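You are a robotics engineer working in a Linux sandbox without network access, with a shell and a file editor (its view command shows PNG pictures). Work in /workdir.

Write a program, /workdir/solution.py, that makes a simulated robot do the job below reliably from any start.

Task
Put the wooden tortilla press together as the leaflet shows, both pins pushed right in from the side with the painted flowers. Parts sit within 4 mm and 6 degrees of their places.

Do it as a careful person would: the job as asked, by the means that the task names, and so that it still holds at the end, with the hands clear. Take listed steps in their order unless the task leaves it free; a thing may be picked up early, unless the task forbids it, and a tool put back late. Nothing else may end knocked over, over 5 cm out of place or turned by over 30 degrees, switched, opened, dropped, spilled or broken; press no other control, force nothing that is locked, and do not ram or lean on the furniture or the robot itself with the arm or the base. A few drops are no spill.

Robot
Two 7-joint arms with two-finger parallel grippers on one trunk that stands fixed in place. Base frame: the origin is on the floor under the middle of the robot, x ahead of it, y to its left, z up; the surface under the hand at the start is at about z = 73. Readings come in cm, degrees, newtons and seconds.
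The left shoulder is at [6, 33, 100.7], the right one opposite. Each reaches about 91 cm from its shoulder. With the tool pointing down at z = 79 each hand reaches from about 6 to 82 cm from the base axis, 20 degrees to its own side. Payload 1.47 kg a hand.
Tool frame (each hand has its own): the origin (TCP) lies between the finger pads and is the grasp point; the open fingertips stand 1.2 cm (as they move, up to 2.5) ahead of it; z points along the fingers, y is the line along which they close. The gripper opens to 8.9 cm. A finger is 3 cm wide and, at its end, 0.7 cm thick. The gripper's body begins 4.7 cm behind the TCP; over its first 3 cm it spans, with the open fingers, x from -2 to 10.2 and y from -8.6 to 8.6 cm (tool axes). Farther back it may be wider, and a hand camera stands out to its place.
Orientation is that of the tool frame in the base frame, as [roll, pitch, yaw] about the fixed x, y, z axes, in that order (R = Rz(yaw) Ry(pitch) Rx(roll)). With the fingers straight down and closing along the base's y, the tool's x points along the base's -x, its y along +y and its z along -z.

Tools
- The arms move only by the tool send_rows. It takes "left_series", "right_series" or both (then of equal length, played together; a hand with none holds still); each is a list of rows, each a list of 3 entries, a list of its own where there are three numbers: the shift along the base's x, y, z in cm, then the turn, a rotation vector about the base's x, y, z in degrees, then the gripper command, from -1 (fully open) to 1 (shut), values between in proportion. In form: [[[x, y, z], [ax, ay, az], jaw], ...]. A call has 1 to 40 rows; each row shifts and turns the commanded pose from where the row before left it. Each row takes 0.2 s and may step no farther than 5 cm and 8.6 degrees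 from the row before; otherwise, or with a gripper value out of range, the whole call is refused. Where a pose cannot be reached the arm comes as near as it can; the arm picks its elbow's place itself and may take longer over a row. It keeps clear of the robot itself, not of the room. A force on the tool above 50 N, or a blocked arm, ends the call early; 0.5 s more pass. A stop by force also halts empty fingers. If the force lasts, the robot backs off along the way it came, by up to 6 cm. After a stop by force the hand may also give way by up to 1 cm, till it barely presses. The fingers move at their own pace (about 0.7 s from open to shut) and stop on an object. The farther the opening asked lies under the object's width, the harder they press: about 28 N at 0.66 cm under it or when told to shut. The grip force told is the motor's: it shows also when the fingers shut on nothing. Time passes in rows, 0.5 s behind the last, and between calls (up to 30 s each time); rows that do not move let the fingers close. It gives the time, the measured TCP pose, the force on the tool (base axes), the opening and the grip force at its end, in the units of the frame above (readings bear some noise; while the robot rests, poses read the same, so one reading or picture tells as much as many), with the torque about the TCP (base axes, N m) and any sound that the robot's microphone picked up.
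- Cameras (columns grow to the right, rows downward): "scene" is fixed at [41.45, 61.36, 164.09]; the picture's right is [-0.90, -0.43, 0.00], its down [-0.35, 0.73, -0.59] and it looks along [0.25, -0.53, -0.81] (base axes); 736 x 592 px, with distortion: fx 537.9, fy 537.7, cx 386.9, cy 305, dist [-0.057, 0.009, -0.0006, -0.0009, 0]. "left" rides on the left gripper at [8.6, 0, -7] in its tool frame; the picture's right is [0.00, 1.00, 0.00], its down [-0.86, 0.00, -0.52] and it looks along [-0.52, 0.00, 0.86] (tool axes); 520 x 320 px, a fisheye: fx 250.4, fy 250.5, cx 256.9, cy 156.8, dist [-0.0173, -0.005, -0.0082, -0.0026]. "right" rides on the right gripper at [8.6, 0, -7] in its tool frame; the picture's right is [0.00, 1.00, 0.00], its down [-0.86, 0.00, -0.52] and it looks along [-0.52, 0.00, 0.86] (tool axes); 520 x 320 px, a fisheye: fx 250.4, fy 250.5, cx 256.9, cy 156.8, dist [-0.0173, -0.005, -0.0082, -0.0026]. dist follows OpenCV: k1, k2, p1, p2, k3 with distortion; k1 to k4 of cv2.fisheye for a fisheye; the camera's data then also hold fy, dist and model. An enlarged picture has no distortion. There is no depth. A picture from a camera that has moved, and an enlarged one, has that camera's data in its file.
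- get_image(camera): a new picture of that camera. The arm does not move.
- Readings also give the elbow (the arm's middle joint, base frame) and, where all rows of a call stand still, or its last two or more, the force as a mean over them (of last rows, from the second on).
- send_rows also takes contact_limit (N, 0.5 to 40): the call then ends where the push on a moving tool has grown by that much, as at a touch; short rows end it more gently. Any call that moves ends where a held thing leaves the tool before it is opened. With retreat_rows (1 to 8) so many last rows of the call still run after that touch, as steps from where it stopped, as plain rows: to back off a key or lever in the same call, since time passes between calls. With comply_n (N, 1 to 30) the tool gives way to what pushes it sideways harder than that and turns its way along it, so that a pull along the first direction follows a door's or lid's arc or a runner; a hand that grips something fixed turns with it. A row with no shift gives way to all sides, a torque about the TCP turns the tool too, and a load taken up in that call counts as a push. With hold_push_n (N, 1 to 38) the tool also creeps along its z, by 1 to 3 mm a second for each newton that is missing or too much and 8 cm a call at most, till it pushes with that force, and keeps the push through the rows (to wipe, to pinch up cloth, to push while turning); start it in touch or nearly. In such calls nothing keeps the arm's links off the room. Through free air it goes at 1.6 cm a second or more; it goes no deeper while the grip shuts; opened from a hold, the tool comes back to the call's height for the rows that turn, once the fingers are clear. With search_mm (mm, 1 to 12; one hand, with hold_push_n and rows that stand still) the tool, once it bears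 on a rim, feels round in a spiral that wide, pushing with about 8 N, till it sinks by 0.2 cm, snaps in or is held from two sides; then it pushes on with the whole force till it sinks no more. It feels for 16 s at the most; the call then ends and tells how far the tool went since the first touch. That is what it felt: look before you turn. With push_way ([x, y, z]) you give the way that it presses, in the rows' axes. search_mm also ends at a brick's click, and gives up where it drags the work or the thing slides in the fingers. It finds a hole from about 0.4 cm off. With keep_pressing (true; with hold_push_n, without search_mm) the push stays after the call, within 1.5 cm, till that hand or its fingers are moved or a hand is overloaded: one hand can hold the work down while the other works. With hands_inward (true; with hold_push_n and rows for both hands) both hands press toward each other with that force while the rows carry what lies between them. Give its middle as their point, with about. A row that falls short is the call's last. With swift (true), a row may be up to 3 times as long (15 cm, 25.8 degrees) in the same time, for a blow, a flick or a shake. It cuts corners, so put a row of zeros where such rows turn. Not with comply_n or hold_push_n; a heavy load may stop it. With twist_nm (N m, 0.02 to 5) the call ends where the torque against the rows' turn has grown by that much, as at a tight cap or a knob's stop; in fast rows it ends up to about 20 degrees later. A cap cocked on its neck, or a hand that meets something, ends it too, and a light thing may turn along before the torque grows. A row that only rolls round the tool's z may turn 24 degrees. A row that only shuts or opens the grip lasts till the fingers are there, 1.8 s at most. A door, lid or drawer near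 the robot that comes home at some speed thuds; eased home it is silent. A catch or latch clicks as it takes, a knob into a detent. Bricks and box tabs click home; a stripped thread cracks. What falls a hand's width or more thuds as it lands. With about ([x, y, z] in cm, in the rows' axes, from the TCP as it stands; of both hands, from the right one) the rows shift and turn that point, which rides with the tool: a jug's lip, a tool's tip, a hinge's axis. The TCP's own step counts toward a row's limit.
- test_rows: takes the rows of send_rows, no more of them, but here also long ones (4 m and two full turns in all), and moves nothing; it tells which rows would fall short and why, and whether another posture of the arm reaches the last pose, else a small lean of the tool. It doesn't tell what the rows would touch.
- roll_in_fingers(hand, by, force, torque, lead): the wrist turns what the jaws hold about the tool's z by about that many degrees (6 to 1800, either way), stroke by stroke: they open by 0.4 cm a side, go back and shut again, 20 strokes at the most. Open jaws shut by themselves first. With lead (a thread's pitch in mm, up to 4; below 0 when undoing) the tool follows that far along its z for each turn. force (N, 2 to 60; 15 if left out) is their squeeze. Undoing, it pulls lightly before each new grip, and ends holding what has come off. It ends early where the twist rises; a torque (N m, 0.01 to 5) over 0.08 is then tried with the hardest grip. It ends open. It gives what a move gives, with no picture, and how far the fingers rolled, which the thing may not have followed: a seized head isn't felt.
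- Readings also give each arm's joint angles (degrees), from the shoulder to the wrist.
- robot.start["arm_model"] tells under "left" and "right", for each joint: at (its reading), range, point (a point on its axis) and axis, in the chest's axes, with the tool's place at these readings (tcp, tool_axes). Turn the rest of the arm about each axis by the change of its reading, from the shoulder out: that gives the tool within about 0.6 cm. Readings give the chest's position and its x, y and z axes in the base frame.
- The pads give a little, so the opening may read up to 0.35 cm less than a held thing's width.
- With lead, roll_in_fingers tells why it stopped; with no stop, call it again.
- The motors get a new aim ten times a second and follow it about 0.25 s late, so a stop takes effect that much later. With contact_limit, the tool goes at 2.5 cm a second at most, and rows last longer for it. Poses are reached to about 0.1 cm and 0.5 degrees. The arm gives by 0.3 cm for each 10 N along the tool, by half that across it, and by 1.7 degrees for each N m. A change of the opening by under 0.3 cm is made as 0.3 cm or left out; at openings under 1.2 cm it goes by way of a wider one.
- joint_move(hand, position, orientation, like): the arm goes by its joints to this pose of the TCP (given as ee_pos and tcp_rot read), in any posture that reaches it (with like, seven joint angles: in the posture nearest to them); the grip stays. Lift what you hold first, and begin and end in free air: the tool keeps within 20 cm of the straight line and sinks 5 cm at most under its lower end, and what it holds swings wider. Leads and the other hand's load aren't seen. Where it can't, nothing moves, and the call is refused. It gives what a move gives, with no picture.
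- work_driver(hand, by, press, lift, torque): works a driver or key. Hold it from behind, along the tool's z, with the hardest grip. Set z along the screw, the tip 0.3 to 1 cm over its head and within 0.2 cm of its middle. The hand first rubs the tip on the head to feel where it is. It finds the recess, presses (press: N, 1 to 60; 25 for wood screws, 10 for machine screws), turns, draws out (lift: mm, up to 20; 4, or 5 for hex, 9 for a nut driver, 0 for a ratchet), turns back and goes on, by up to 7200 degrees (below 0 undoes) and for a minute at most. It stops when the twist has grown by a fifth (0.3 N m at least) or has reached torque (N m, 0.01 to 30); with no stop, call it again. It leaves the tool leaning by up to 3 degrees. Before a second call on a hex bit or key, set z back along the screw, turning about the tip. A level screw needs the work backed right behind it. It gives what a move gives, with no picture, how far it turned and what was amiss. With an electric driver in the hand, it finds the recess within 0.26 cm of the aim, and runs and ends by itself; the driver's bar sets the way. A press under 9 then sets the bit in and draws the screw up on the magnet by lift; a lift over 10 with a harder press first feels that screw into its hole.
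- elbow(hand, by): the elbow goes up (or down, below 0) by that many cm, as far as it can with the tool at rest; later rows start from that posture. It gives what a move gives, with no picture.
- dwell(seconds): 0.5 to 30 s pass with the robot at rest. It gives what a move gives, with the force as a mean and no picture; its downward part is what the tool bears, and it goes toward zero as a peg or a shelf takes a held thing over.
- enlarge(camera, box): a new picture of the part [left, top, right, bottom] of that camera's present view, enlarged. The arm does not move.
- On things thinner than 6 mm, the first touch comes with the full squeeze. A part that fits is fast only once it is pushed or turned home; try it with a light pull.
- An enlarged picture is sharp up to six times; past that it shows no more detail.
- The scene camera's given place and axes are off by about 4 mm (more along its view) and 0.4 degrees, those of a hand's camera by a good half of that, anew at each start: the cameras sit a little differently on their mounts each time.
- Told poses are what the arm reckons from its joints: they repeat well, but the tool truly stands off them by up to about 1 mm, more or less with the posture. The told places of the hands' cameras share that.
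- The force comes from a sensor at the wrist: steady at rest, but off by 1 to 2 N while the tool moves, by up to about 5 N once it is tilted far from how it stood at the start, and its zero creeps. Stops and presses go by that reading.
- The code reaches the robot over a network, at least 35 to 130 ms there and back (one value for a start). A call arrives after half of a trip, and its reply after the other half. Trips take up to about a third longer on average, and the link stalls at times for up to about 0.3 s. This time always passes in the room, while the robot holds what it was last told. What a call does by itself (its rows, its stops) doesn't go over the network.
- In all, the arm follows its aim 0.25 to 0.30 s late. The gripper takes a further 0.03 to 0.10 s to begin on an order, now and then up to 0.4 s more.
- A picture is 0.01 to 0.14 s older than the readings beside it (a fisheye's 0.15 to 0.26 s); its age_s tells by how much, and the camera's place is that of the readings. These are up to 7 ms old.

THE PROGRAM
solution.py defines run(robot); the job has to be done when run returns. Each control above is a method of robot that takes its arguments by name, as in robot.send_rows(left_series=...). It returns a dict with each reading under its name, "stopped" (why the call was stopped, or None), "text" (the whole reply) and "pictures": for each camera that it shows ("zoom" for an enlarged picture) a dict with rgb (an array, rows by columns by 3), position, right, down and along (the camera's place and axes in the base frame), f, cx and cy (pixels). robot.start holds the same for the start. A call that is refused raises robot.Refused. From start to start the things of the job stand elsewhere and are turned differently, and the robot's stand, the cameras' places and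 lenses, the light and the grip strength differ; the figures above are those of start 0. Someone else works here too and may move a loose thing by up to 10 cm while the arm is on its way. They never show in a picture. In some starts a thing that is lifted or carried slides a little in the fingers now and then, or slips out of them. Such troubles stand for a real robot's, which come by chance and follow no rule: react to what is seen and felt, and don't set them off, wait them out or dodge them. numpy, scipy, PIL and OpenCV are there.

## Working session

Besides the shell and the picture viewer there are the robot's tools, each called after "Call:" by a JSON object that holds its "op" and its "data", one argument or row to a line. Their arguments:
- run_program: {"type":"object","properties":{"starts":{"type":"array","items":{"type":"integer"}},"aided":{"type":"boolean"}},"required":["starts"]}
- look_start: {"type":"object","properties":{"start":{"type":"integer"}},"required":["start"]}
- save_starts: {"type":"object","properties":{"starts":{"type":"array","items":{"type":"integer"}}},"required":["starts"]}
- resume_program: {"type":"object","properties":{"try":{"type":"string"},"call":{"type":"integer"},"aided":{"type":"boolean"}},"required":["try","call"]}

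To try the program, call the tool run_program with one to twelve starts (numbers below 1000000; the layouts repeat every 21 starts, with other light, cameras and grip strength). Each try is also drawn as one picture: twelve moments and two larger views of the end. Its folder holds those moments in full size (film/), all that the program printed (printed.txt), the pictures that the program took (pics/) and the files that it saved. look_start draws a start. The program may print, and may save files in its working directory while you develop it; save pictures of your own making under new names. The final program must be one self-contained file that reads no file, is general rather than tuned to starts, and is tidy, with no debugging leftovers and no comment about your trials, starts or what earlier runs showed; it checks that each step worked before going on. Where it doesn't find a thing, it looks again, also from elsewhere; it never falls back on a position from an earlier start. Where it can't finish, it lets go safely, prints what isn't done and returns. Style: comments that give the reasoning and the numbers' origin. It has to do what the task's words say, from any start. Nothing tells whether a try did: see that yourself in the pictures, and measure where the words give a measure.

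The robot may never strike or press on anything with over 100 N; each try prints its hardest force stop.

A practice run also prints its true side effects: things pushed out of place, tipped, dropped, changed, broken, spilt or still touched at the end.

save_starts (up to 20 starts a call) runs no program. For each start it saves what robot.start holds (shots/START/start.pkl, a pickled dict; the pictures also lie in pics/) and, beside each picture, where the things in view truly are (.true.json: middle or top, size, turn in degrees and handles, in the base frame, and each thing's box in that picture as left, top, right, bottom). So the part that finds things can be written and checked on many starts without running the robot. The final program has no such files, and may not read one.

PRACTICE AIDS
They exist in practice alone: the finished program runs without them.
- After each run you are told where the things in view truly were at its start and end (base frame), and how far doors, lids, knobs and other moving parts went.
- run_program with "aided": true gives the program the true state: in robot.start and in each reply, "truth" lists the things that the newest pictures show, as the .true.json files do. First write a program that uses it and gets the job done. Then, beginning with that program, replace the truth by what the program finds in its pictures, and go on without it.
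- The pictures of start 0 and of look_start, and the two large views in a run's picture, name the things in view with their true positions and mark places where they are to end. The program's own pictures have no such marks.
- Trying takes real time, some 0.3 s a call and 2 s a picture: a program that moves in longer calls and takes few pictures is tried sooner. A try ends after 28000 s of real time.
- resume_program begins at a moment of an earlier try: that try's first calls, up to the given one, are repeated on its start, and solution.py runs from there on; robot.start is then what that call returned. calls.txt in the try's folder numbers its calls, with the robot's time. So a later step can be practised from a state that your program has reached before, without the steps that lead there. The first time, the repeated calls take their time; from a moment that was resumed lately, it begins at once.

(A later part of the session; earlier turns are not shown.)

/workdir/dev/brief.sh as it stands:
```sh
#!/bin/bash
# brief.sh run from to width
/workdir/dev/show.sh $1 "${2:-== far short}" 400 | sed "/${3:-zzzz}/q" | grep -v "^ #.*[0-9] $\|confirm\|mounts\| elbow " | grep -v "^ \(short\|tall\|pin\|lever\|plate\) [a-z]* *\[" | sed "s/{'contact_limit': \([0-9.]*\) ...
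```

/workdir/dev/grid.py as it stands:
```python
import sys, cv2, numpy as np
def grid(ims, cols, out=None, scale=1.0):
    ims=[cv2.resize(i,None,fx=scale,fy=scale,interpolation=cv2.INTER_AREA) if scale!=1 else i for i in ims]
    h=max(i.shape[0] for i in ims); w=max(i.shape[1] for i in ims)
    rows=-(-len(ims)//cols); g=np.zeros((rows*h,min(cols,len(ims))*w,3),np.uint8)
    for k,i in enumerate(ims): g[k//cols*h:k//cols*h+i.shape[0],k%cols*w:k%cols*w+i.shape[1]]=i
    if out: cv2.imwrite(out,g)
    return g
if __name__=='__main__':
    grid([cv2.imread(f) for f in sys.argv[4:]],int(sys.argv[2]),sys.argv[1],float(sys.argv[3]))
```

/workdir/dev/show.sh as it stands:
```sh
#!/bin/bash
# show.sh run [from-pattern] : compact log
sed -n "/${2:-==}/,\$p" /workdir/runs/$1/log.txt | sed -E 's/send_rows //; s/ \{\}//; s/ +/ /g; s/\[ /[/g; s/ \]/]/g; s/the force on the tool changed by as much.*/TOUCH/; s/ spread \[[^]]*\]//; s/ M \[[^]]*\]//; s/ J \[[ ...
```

View /tmp/a.png

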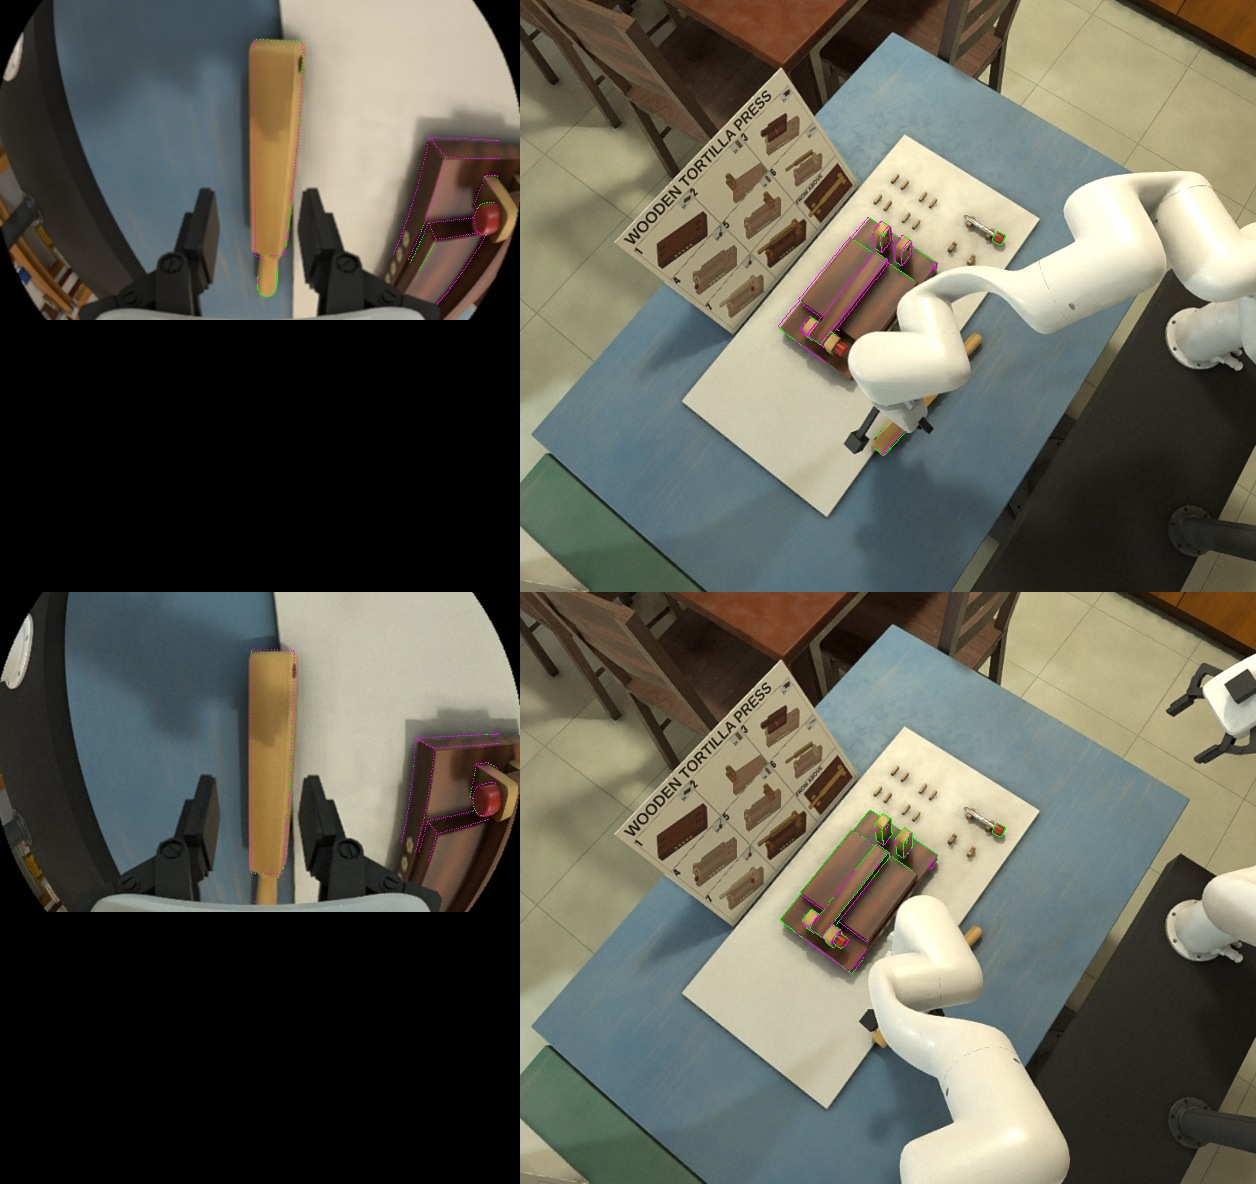

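```bash
cd /workdir && dev/brief.sh 018_start8 "== far short" "== plate:" | grep -v test_rows | cut -c1-160;  python3 dev/grid.py /tmp/a.png 1 1 runs/018_start8/d009_conf.jpg
```

```text
== far short post: short post right cost 2.1 w3.0 from [64.53 -21.83 79.81] to [68.13 11.14 80.73] final tilt 20
 picked slip [0. 0.02 -0.09 0.05 -0.09 -0.03]
 d004 sup 0.94/54 base 0.88 slip [-0.11 0.01 -0.06 0.09 -0.18 -0.08] off [-0.01 -0.03 5.5 0.41 0.06 0.23]
 d005 sup 0.92/57 base 0.87 slip [-0.1 0.01 -0.08 0.02 -0.08 -0.06] off [0.01 -0.01 3.06 -0.33 -0.12 0.32]
 d006 sup 0.92/60 base 0.83 free off [-0.04 -0.01 0.04 0.24 0.03 -0.26]
== near short post: tall post right cost 0.1 w1.8 from [77.2 -32.03 82.51] to [34.79 -27.3 81.61] stopover tilt 10
 picked slip [-0.09 -0.02 -0.1 -0.09 -0.02 0.01]
== near short post: short post right cost 13.0 w3.0 from [89.76 -35.28 73.89] to [32.81 0.78 73.91] stopover tilt 30
 picked slip [-0.01 -0.12 -0.05 0.03 0.16 -0.07]
 #102 t188 r n15 c4 at [35.66 -0.91 76.2] F [0. -0.4 0.2] w 3.01 STOP 14 : TOUCH
== near short post: short post right cost 7.3 w3.0 from [32.82 0.8 73.89] to [34.68 -0.3 78.91] stopover tilt 40
!! Trying again: a part has been moved.
== survey 2 base [65.7 -0.15 77.31] -89.6 d011_surv.jpg
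== near short post: short post right cost 7.3 w3.0 from [32.82 0.8 73.89] to [34.68 -0.3 78.91] stopover tilt 40
 picked slip [0.07 -0.11 -0.06 -0.14 0.21 0.17]
 #167 t312 r n15 c4 at [32.84 0.7 80.73] F [-0.7 0.1 0.5] w 3.01 STOP 15 : TOUCH
== near short post: short post left cost 0.3 w1.8 from [34.75 -0.34 78.91] to [63.13 11.14 80.71] final tilt 10
 picked slip [0.02 0.06 -0.04 -0.15 0.03 0.05]
 d014 sup 0.93/57 base 0.54 slip [-0.07 -0.1 0.09 -0.39 0.07 0.14] off [-0.05 -0.18 5.4 0.4 0.21 -0.06]
 d015 sup 0.94/57 base 0.58 slip [-0.08 -0.08 0.08 -0.41 -0.31 0.01] off [-0.02 0.01 3.16 -0.11 -0.35 0.03]
 d016 sup 0.90/52 base 0.57 free off [-0.02 0.02 0.01 -0.09 -0.5 0.05]
== plate: plate left cost 0.2 w3.0 from [72.21 36.65 77.31] to [65.57 10.98 80.7] final tilt 0
```

View /tmp/a.png

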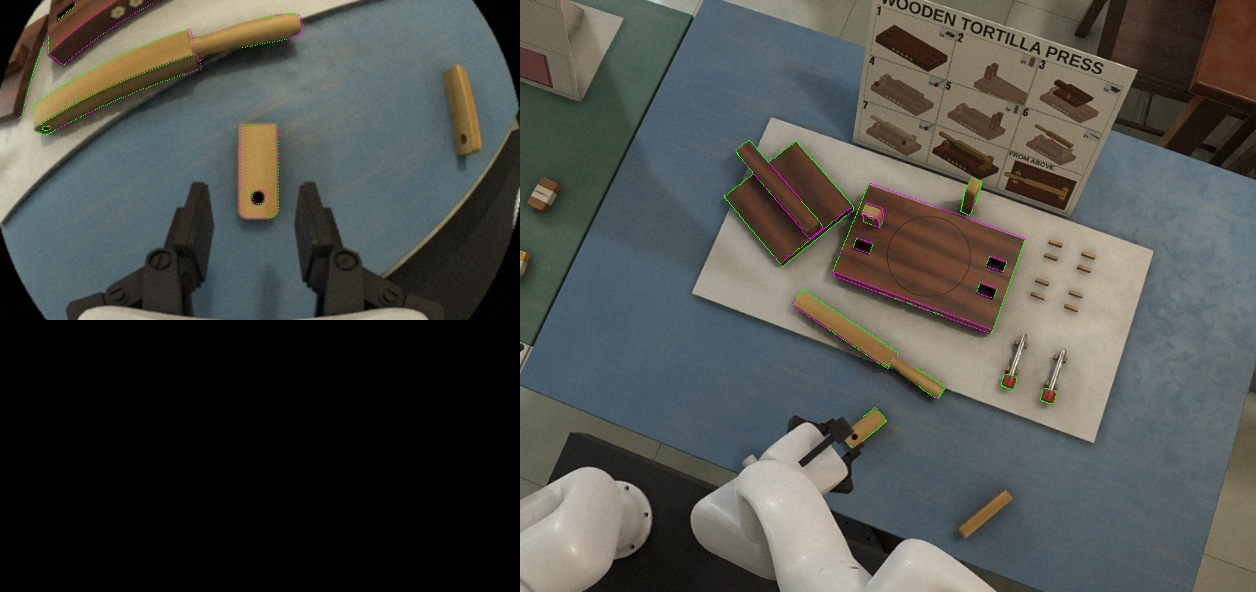

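```bash
cd /workdir && dev/show.sh 018_start8 "== near short post: tall" 400 | sed '/#106 /q' | grep -v test_rows | cut -c1-170; ls runs/018_start8/film runs/018_start8/d00[6-9]*;  python3 dev/grid.py /tmp/a.png 1 1 runs/018_start8/d008_conf.jpg
```

```text
== near short post: tall post right cost 0.1 w1.8 from [77.2 -32.03 82.51] to [34.79 -27.3 81.61] stopover tilt 10
 #73 t140 r n17 at [77.06 -31.96 90.68] F [-0.1 0. -0.1] w 3.07 
 confirm d007_conf.jpg sh:0.98/15 pl:0.75/110 pi:0.97/8 ta:0.95/16 ta:0.96/20 le:0.95/55 pi:1.00/8
 #76 t142 r n2 at [76.98 -32.01 89.76] F [-0.1 0.2 0.1] w 3.07 
 #77 t145 r n6 {'contact_limit': 6.0} at [76.91 -32.07 83.66] F [0. 0. 0.] w 3.07 
 #78 t146 r n1 at [76.9 -32.08 83.64] F [-0.2 -0.1 0.] w 1.79 
 #79 t148 r n4 at [76.93 -32.01 87.75] F [0. 0. -0.9] w 1.79 
 picked slip [-0.09 -0.02 -0.1 -0.09 -0.02 0.01]
 #82 t152 r n18 at [34.52 -27.21 86.17] F [-0.3 0. -0.4] w 1.79 
 #83 t153 elbow r n0 {'hand': 'right', 'by': 25} at [34.54 -27.22 86.18] F [-0.3 0.1 -0.5] w 1.79 right hand out of reach, approached as far as the arm can: row 1
 #85 t156 r n10 {'contact_limit': 4} at [34.77 -27.31 83.46] F [0. 0.1 -0.4] w 1.79 
 #86 t157 r n1 at [34.77 -27.32 83.46] F [-0.1 0.1 -0.1] w 3.17 
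 #87 t159 r n6 at [34.73 -27.32 90.46] F [-0.3 0.1 -0.2] w 3.17 
== near short post: short post right cost 13.0 w3.0 from [89.76 -35.28 73.89] to [32.81 0.78 73.91] stopover tilt 30
 #89 t167 r n33 at [86.33 -34.88 83.2] F [0. 0.2 0.2] w 3.17 
 #90 t168 r n1 at [86.33 -34.88 83.19] F [-0.2 0.3 0.] w 4.35 
 confirm d008_conf.jpg sh:0.99/23 pl:0.75/110 pi:1.00/8 ta:0.00/0 ta:0.94/16 le:0.95/55 pi:1.00/5
 #93 t169 r n2 at [86.24 -34.91 82.24] F [0. 0.1 0.] w 4.35 
 #94 t173 r n6 {'contact_limit': 6.0} at [86.32 -34.93 76.16] F [-0.4 -0.1 0.2] w 4.35 
 #95 t174 r n1 at [86.32 -34.93 76.16] F [-0.2 0.3 0.3] w 3.01 
 #96 t175 r n4 at [86.28 -34.92 80.15] F [-0.1 0.1 -0.2] w 3.01 
 picked slip [-0.01 -0.12 -0.05 0.03 0.16 -0.07]
 #99 t183 r n37 at [35.75 -0.81 79.66] F [0. -0.3 -0.6] w 3.01 
 #100 t184 elbow r n0 {'hand': 'right', 'by': 25} at [35.79 -0.81 79.71] F [0. -0.1 -0.6] w 3.01 right hand out of reach, approached as far as the arm can: row 1
 #102 t188 r n15 {'contact_limit': 4} at [35.66 -0.91 76.2] F [0. -0.4 0.2] w 3.01 STOP stopped in row 14 (right hand): TOUCH
 #103 t189 r n1 at [35.66 -0.91 76.2] F [0. -0.3 -0.2] w 4.29 
 #104 t190 r n6 at [35.6 -0.97 83.2] F [-0.1 0. -0.4] w 4.29 
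== near short post: short post right cost 7.3 w3.0 from [32.82 0.8 73.89] to [34.68 -0.3 78.91] stopover tilt 40
 #106 t200 r n40 at [31.31 1.92 83.14] F [-0.4 0.1 0.] w 4.29 
runs/018_start8/d006_meas.jpg
runs/018_start8/d007_conf.jpg
runs/018_start8/d008_conf.jpg
runs/018_start8/d009_conf.jpg

runs/018_start8/film:
00_0s.png
01_43s.png
02_103s.png
03_141s.png
04_201s.png
05_278s.png
06_329s.png
07_428s.png
08_552s.png
09_634s.png
10_692s.png
11_771s.png
```

View /tmp/a.png

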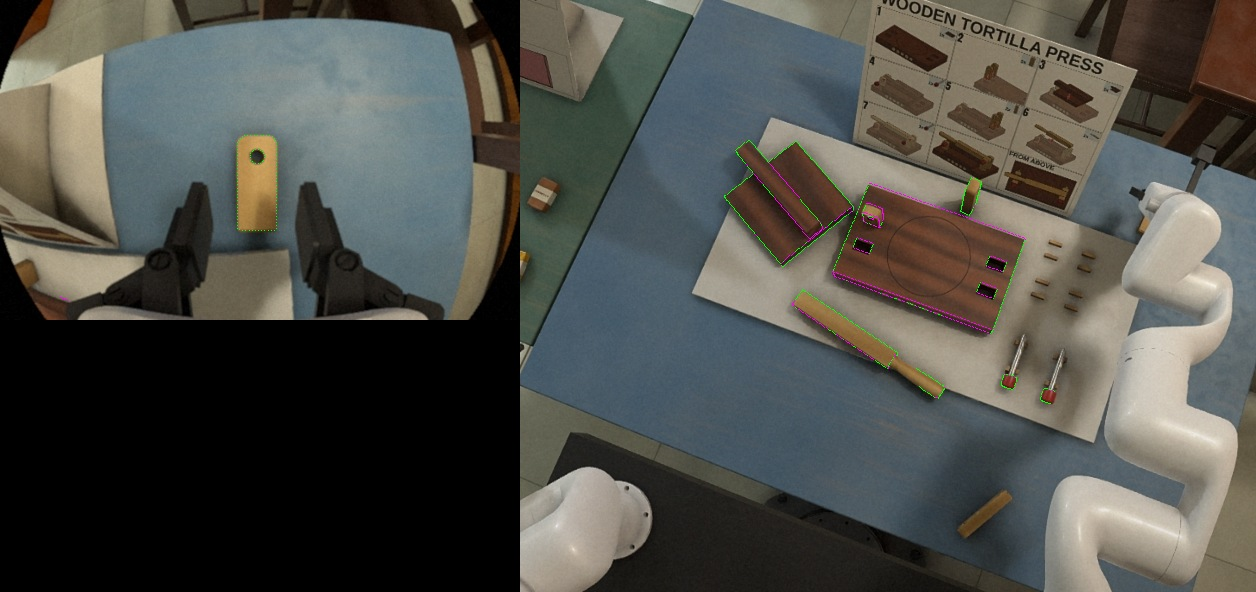

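```bash
cd /workdir; wc -l dev/src/*.py dev/dbg.py
```

```text
  220 dev/src/10_geom.py
  118 dev/src/20_models.py
  267 dev/src/30_vision.py
  212 dev/src/40_robot.py
  131 dev/src/45_parts.py
   91 dev/src/50_find.py
  272 dev/src/60_bench.py
  146 dev/src/65_plan.py
  303 dev/src/70_job.py
   99 dev/dbg.py
 1859 total
```

```bash
cd /workdir; cat dev/src/10_geom.py dev/src/20_models.py
```

```text
import copy
import functools
import itertools

import cv2
import numpy as np
from scipy.spatial import ConvexHull
from scipy.spatial.transform import Rotation

# --------------------------------------------------------------------------
# Poses: 4 x 4 matrices, cm and degrees
# --------------------------------------------------------------------------

X, Y, Z = np.eye(3)
SAME = np.eye(4)


def pose(at=(0, 0, 0), turn=(0, 0, 0)):
    """A pose from a position and a rotation vector or matrix."""
    T = SAME.copy()
    turn = np.asarray(turn, float)
    T[:3, :3] = turn if turn.ndim == 2 else cv2.Rodrigues(np.radians(turn))[0]
    T[:3, 3] = at
    return T


def turned(axis, angle):
    return pose(turn=np.asarray(axis) * angle)


def shifted(T, by):
    return pose(by) @ T


def inv(T):
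    return pose(-T[:3, :3].T @ T[:3, 3], T[:3, :3].T)


def apply(T, points):
    return np.asarray(points) @ T[:3, :3].T + T[:3, 3]


def rotvec(T):
    return Rotation.from_matrix(T[:3, :3]).as_rotvec(degrees=True)


def unit(v):
    v = np.asarray(v, float)
    return v / np.maximum(np.linalg.norm(v, axis=-1, keepdims=True), 1e-9)


def heading(v):
    return np.degrees(np.arctan2(v[1], v[0]))


def wrap(angle):
    return (angle + 180) % 360 - 180


def angle_between(a, b):
    return np.degrees(np.arccos(np.clip(unit(a) @ unit(b), -1, 1)))


def gap(A, B, point=(0, 0, 0)):
    """How far two poses of one thing differ: (cm at its point, degrees)."""
    return np.linalg.norm(apply(A, point) - apply(B, point)), np.linalg.norm(rotvec(inv(A) @ B))


# --------------------------------------------------------------------------
# Shapes: convex pieces (what hides and what collides) and edges (what is seen)
# --------------------------------------------------------------------------

class Shape:
    """Each edge is kept with the normals of its two faces; from these a view
    tells whether it is an outline, a visible crease, or not to be seen."""

    def __init__(self, material=None):
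        self.material, self.pieces, self.hulls, self.lines = material, [], [], []

    def solid(self, points):
        hull = ConvexHull(points)
        middle = (hull.min_bound + hull.max_bound) / 2
        self.pieces.append((np.unique(hull.equations.round(5), axis=0), middle,
                            np.linalg.norm(hull.points - middle, axis=1).max()))
        self.hulls.append(hull)
        return self

    def prism(self, profile, y0, y1, frame=SAME, seen=True):
        """A convex (x, z) profile, listed anticlockwise, drawn out along y."""
        a = np.array([[x, y0, z] for x, z in profile], float)
        b = a + [0, y1 - y0, 0]
        side = unit(np.cross(Y, np.roll(a, -1, 0) - a))
        for i in range(len(a) * seen):
            for p, q, m, n in ((a[i - 1], a[i], side[i - 1], -Y), (b[i - 1], b[i], side[i - 1], Y),
                               (a[i], b[i], side[i - 1], side[i])):
                self.line(p, q, m, n, frame)
        return self.solid(apply(frame, np.vstack([a, b])))

    def box(self, xs, ys, zs, frame=SAME, seen=True):
        return self.prism(rounded(xs, zs), *ys, frame, seen)

    def lathe(self, profile, frame=SAME, sides=32):
        """A (y, radius) profile turned about y."""
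        angles = np.arange(sides) * 2 * np.pi / sides
        spokes = np.c_[np.cos(angles), 0 * angles, np.sin(angles)]
        rings = [y * Y + r * spokes for y, r in profile]
        faces = [np.tile(-Y, (sides, 1))]
        for a, b in zip(rings, rings[1:]):
            faces.append(unit(np.cross(b - a, np.roll(a + b, -1, 0) - a - b)))
        faces.append(np.tile(Y, (sides, 1)))
        for k, ring in enumerate(rings):
            for i in range(sides):
                self.line(ring[i - 1], ring[i], faces[k][i - 1], faces[k + 1][i - 1], frame)
                if k:
                    self.line(rings[k - 1][i], ring[i], faces[k][i - 1], faces[k][i], frame)
        return self.solid(apply(frame, np.vstack([ring[::4] for ring in rings])))

    def rim(self, points, normal):
        """The rim of a hole in a face; it shows as long as the face does."""
        for p, q in zip(points, np.roll(points, -1, 0)):
            self.line(p, q, normal, 0 * normal)
        return self

    def bore(self, radius, half_length):
        """The rims of a hole along y through the origin."""
        angles = np.arange(20) * np.pi / 10
        for side in (-1, 1):
            self.rim(np.c_[radius * np.cos(angles), 0 * angles + side * half_length,
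                           radius * np.sin(angles)], side * Y)
        return self

    def line(self, p, q, m, n, frame=SAME):
        self.lines.append([apply(frame, p), apply(frame, q), frame[:3, :3] @ m, frame[:3, :3] @ n])

    def done(self, spacing=0.25, shaded=False):
        """Spreads sample points along the edges. Each has a slack: by how much (cm) it
        may seem out of place. A shadow widens the foot of a broad, dark thing."""
        self.corners = np.vstack([hull.points for hull in self.hulls])
        self.middle = (self.corners.min(0) + self.corners.max(0)) / 2
        self.radius = np.linalg.norm(self.corners - self.middle, axis=1).max()
        lines = np.array(self.lines).reshape(-1, 4, 3)
        length = np.linalg.norm(lines[:, 1] - lines[:, 0], axis=1)
        count = np.ceil(length / spacing).astype(int)
        index = np.repeat(np.arange(len(lines)), count)
        share = np.concatenate([(np.arange(n) + 0.5) / n for n in count] + [[]])
        p, q, self.face_a, self.face_b = lines[index].transpose(1, 0, 2)
        self.points = p + (q - p) * share[:, None]
        self.tangent = unit(q - p)
        self.step = (length / np.maximum(count, 1))[index]
        self.materials = np.full(len(self.points), self.material)
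        self.slack = np.where(shaded * (self.points[:, 2] < self.corners[:, 2].min() + 0.01), 0.2, 0.02)
        return self

    def skin(self):
        """Points on the pieces' faces, about 0.6 cm apart, for collision checks."""
        points = []
        for hull in self.hulls:
            for a, b, c in hull.points[hull.simplices]:
                n = int(max(np.linalg.norm([a - b, b - c, c - a], axis=1)) / 0.4) + 1
                i, j = np.triu_indices(n + 1)
                points.append(a + np.outer(i / n, b - a) + np.outer(1 - j / n, c - a))
        points = np.vstack([self.corners] + points)
        return points[np.unique(np.round(points / 0.6), axis=0, return_index=True)[1]]

    def template(self):
        """Points inside the shape, and points just round it."""
        points = np.random.default_rng(0).uniform(self.corners.min(0) - 1.5, self.corners.max(0) + 1.5, (6000, 3))
        distance = self.distances(points)
        return points[distance < -0.3][:150], points[(distance > 0.5) & (distance < 1.4)][:200]

    def hides(self, eye, points, margin=0.0):
        """Which sight lines from the eye to the points run through the shape."""
        hidden = np.zeros(len(points), bool)
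        sight = points - eye
        far = np.maximum(np.einsum("ij,ij->i", sight, sight), 1e-9)

        def passing(middle, radius):
            toward = sight @ (middle - eye)
            along = (toward / far).clip(0, 1)
            miss = along * (along * far - 2 * toward) + (middle - eye) @ (middle - eye)
            return (miss < (radius + 2 * abs(margin)) ** 2).nonzero()[0]

        for planes, middle, radius in self.pieces if len(passing(self.middle, self.radius)) else ():
            near = passing(middle, radius)
            if len(near):
                height = planes[:, :3] @ eye + planes[:, 3] - margin
                rate = planes[:, :3] @ sight[near].T
                rate[np.abs(rate) < 1e-9] = 1e-9
                cut = -height[:, None] / rate
                hidden[near] |= np.where(rate < 0, cut, 0).max(0, initial=0) < np.where(rate > 0, cut, 1).min(0, initial=1)
        return hidden

    def distances(self, points, enough=3.0):
        """The points' distances from the shape (below 0 inside), never overstated."""
        least = np.full(len(points), float(enough))
        for planes, middle, radius in self.pieces:
            near = (np.einsum("ij,ij->i", points - middle, points - middle) < (radius + enough) ** 2).nonzero()[0]
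            least[near] = np.minimum(least[near], (planes[:, :3] @ points[near].T + planes[:, 3:]).max(0))
        return least


def rounded(xs, zs, radii=(0, 0, 0, 0)):
    """A rectangle's profile; the corners' radii run anticlockwise from low x, low z."""
    profile = []
    for k, (i, j) in enumerate(((0, 0), (1, 0), (1, 1), (0, 1))):
        r = radii[k]
        x, z = xs[i] + r * (1 - 2 * i), zs[j] + r * (1 - 2 * j)
        for a in np.radians(180 + 90 * k + np.linspace(0, 90, 6 if r else 1)):
            profile.append((x + r * np.cos(a), z + r * np.sin(a)))
    return profile


def clearances(shape, T, bodies):
    """The shape's distance from each of the bodies, as far as it's under 2.5 cm."""
    middle = apply(T, shape.middle)
    return [body.distances(apply(inv(U) @ T, shape.skin), 2.5).min()
            if body.distances(apply(inv(U), [middle]), shape.radius + 3)[0] < shape.radius + 2.5 else 2.5
            for body, U in bodies]


# --------------------------------------------------------------------------
# The kit. Press frame: origin in the middle of the base's top, x from the
# short posts to the tall ones, y away from the flowers (the way the pins go
# in), z up. A part's origin is the middle of its hole, a pin's is under its
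# head, so that in the finished press all frames are parallel. The sizes are
# the product's own, measured in close-up pictures.
# --------------------------------------------------------------------------

PALE, DARK, RED, MIRROR, STEEL, WHITE, BLACK = range(7)
HINGE_X, POST_Y = 11.3, 2.5          # the mortises' middles
MORTISE_DEPTH = 2.5
PLATE_HINGE_Z, LEVER_HINGE_Z = 3.4, 6.1
POST_FACE_Y = POST_Y + 0.9           # a pin's head ends against this face
POST_TOP = 1.6                       # above the hole
SHAFT_LENGTH = 7.82
BOARD_Z, TABLE_Z = -3.4, -4.3


def make_post(length):
    # The edges are eased, so that the post looks 0.2 mm smaller on each side
    # than its 3 x 1.8 cm, and the last 2.2 mm of the foot are chamfered.
    foot = POST_TOP - length
    post = Shape(PALE).prism(rounded((-1.478, 1.478), (foot + 0.22, POST_TOP), (0, 0, 0.66, 0.66)),
                             -0.88, 0.88)
    post.box((-1.3, 1.3), (-0.7, 0.7), (foot, foot + 0.3), seen=False)
    return post.bore(0.54, 0.88).done()


def make_base():
    base = Shape(DARK).box((-14.5, 14.5), (-8.6, 8.6), (BOARD_Z, 0))
    rim = np.array([[-1, -1, 0], [1, -1, 0], [1, 1, 0], [-1, 1, 0]]) * [1.543, 0.962, 0]
    for x in (-HINGE_X, HINGE_X):
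        for y in (-POST_Y, POST_Y):
            base.rim(rim + [x, y, 0], Z)
    return base.done(shaded=True)


def make_fittings():
    """The cleats and the pins' rests on the board."""
    fittings = Shape(PALE)
    for x in (20.15, 26.25):
        for y in (0.7, 3.3, 8.2, 10.8):
            fittings.box((x - 1.25, x + 1.25), (y - 0.3, y + 0.3), (BOARD_Z, BOARD_Z + 0.8), seen=False)
    for x in (20.1, 27.1):
        for y in (-13.3, -8.5):
            fittings.box((x - 1.2, x + 1.2), (y - 0.42, y + 0.42), (BOARD_Z, BOARD_Z + 1.7), seen=False)
    return fittings.done()


BASE = make_base()
FITTINGS = make_fittings()
BOARD = Shape(WHITE).box((-37, 37), (-20, 16), (TABLE_Z, BOARD_Z)).done()
TABLE = Shape().box((-60, 60), (-45, 37), (TABLE_Z - 4, TABLE_Z), seen=False).done()
LEAFLET = Shape().box((-21.2, 21.2), (0, 12), (0, 29.9), seen=False).done()      # with its stand
LEAFLET_PLACE = pose((0, 17.3, TABLE_Z), -X * 25)
SHORT_POST, TALL_POST = make_post(7.5), make_post(10.2)
PLATE = (Shape(DARK).box((3.12, 19.42), (-8.16, 8.16), (-3.4, -1.4))
         .prism(rounded((-1.5, 19.2), (-1.4, 1.4), (0.7, 0, 0.7, 0.7)), -1.487, 1.487)
         .bore(0.56, 1.487).done(shaded=True))
LEVER = (Shape(PALE).prism(rounded((-18.3, 1.39), (-1.29, 1.29), (0, 0.7, 0.7, 0)), -1.49, 1.49)
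         .lathe([(18.3, 1.23), (19.6, 0.96), (22.3, 1.12), (25.8, 1.24), (27.7, 1.2), (28.25, 0.98)],
                turned(Z, 90))
         .bore(0.56, 1.49).done())
HEAD_PROFILE = [(-2.0, 0.9), (-1.92, 1.06), (-1.73, 1.165), (-0.75, 1.165), (-0.15, 1.12), (0, 0.95)]
PIN_HEAD = Shape(RED).lathe(HEAD_PROFILE).done()
PIN = (Shape(RED).lathe(HEAD_PROFILE)
       .lathe([(0, 0.5), (SHAFT_LENGTH - 0.52, 0.5), (SHAFT_LENGTH, 0.17)]).done())
# The shaft's sides mirror the room; its tip, as the hand sees it, is plain grey.
PIN.materials[PIN.points[:, 1] > 0.01] = MIRROR
PIN.materials[PIN.points[:, 1] > SHAFT_LENGTH - 0.53] = STEEL


# --------------------------------------------------------------------------
# The hand, in its tool frame
# --------------------------------------------------------------------------

FULL_OPENING = 8.89


def fingertip(opening):
    """How far the tips stand ahead of the TCP. Each finger swings on a 5.5 cm
    link, which takes it from 1.2 cm when open to 2.5 cm when nearly shut."""
    return np.sqrt(5.5 ** 2 - (opening / 2 - 0.9) ** 2) - 3.0


def pad_edges(opening):
    """The two edges of each pad that the hand's own camera sees against the room.
    The pad lies 1 mm inside the finger's sides and 2.6 mm inside its tip."""
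    pads, end = Shape(BLACK), fingertip(opening) - 0.26
    for side in (-1, 1):
        y = side * opening / 2
        pads.line((-1.2, y, end), (1.3, y, end), -side * Y, Z)
        pads.line((-1.4, y, end - 0.2), (-1.4, y, end - 3), -side * Y, -X)
    return pads.box((-1.4, 1.4), (-0.1, 0.1), (end - 3.4, end), seen=False).done()


@functools.lru_cache(maxsize=None)
def hand_shape(opening, with_camera=True):
    hand, tip, pad = Shape(), fingertip(opening), opening / 2

    def both_sides(*slices):
        for side in (-1, 1):
            hand.solid([(x * half_width, side * y, z) for half_width, y, z in slices for x in (-1, 1)])

    both_sides((1.5, pad, tip), (1.5, pad + 0.7, tip), (1.5, pad, tip - 4), (1.5, pad + 0.7, tip - 4))
    both_sides((0.9, pad + 0.3, tip - 1.1), (0.9, pad + 1.35, tip - 1.1), (1.0, pad + 0.3, tip - 5.3),
               (1.0, pad + 1.6, tip - 3.9))
    both_sides((1.6, pad + 0.3, tip - 4.1), (1.6, pad + 1.8, tip - 3.9), (1.6, pad + 3.6, tip - 5.5),
               (1.6, pad + 4.1, tip - 6.6), (1.6, 4.6, -9.5), (1.6, 1.3, -7.5))
    hand.solid([(x * half_width, y * half_span, z) for x in (-1, 1) for y in (-1, 1)
                for half_width, half_span, z in ((2, 3.2, -4.7), (2.4, 5.0, -8), (3.8, 4.6, -11), (3.8, 3.8, -15))])
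    if with_camera:
        hand.box((6.8, 10.8), (-1.9, 1.9), (-9.8, -5.2), seen=False)     # the camera,
        hand.box((2.0, 8.0), (-1.0, 1.0), (-10.5, -7.6), seen=False)     # its bracket
        hand.box((-4.6, 4.6), (-4.6, 4.6), (-30, -15), seen=False)       # and the wrist
    return hand.done()
```

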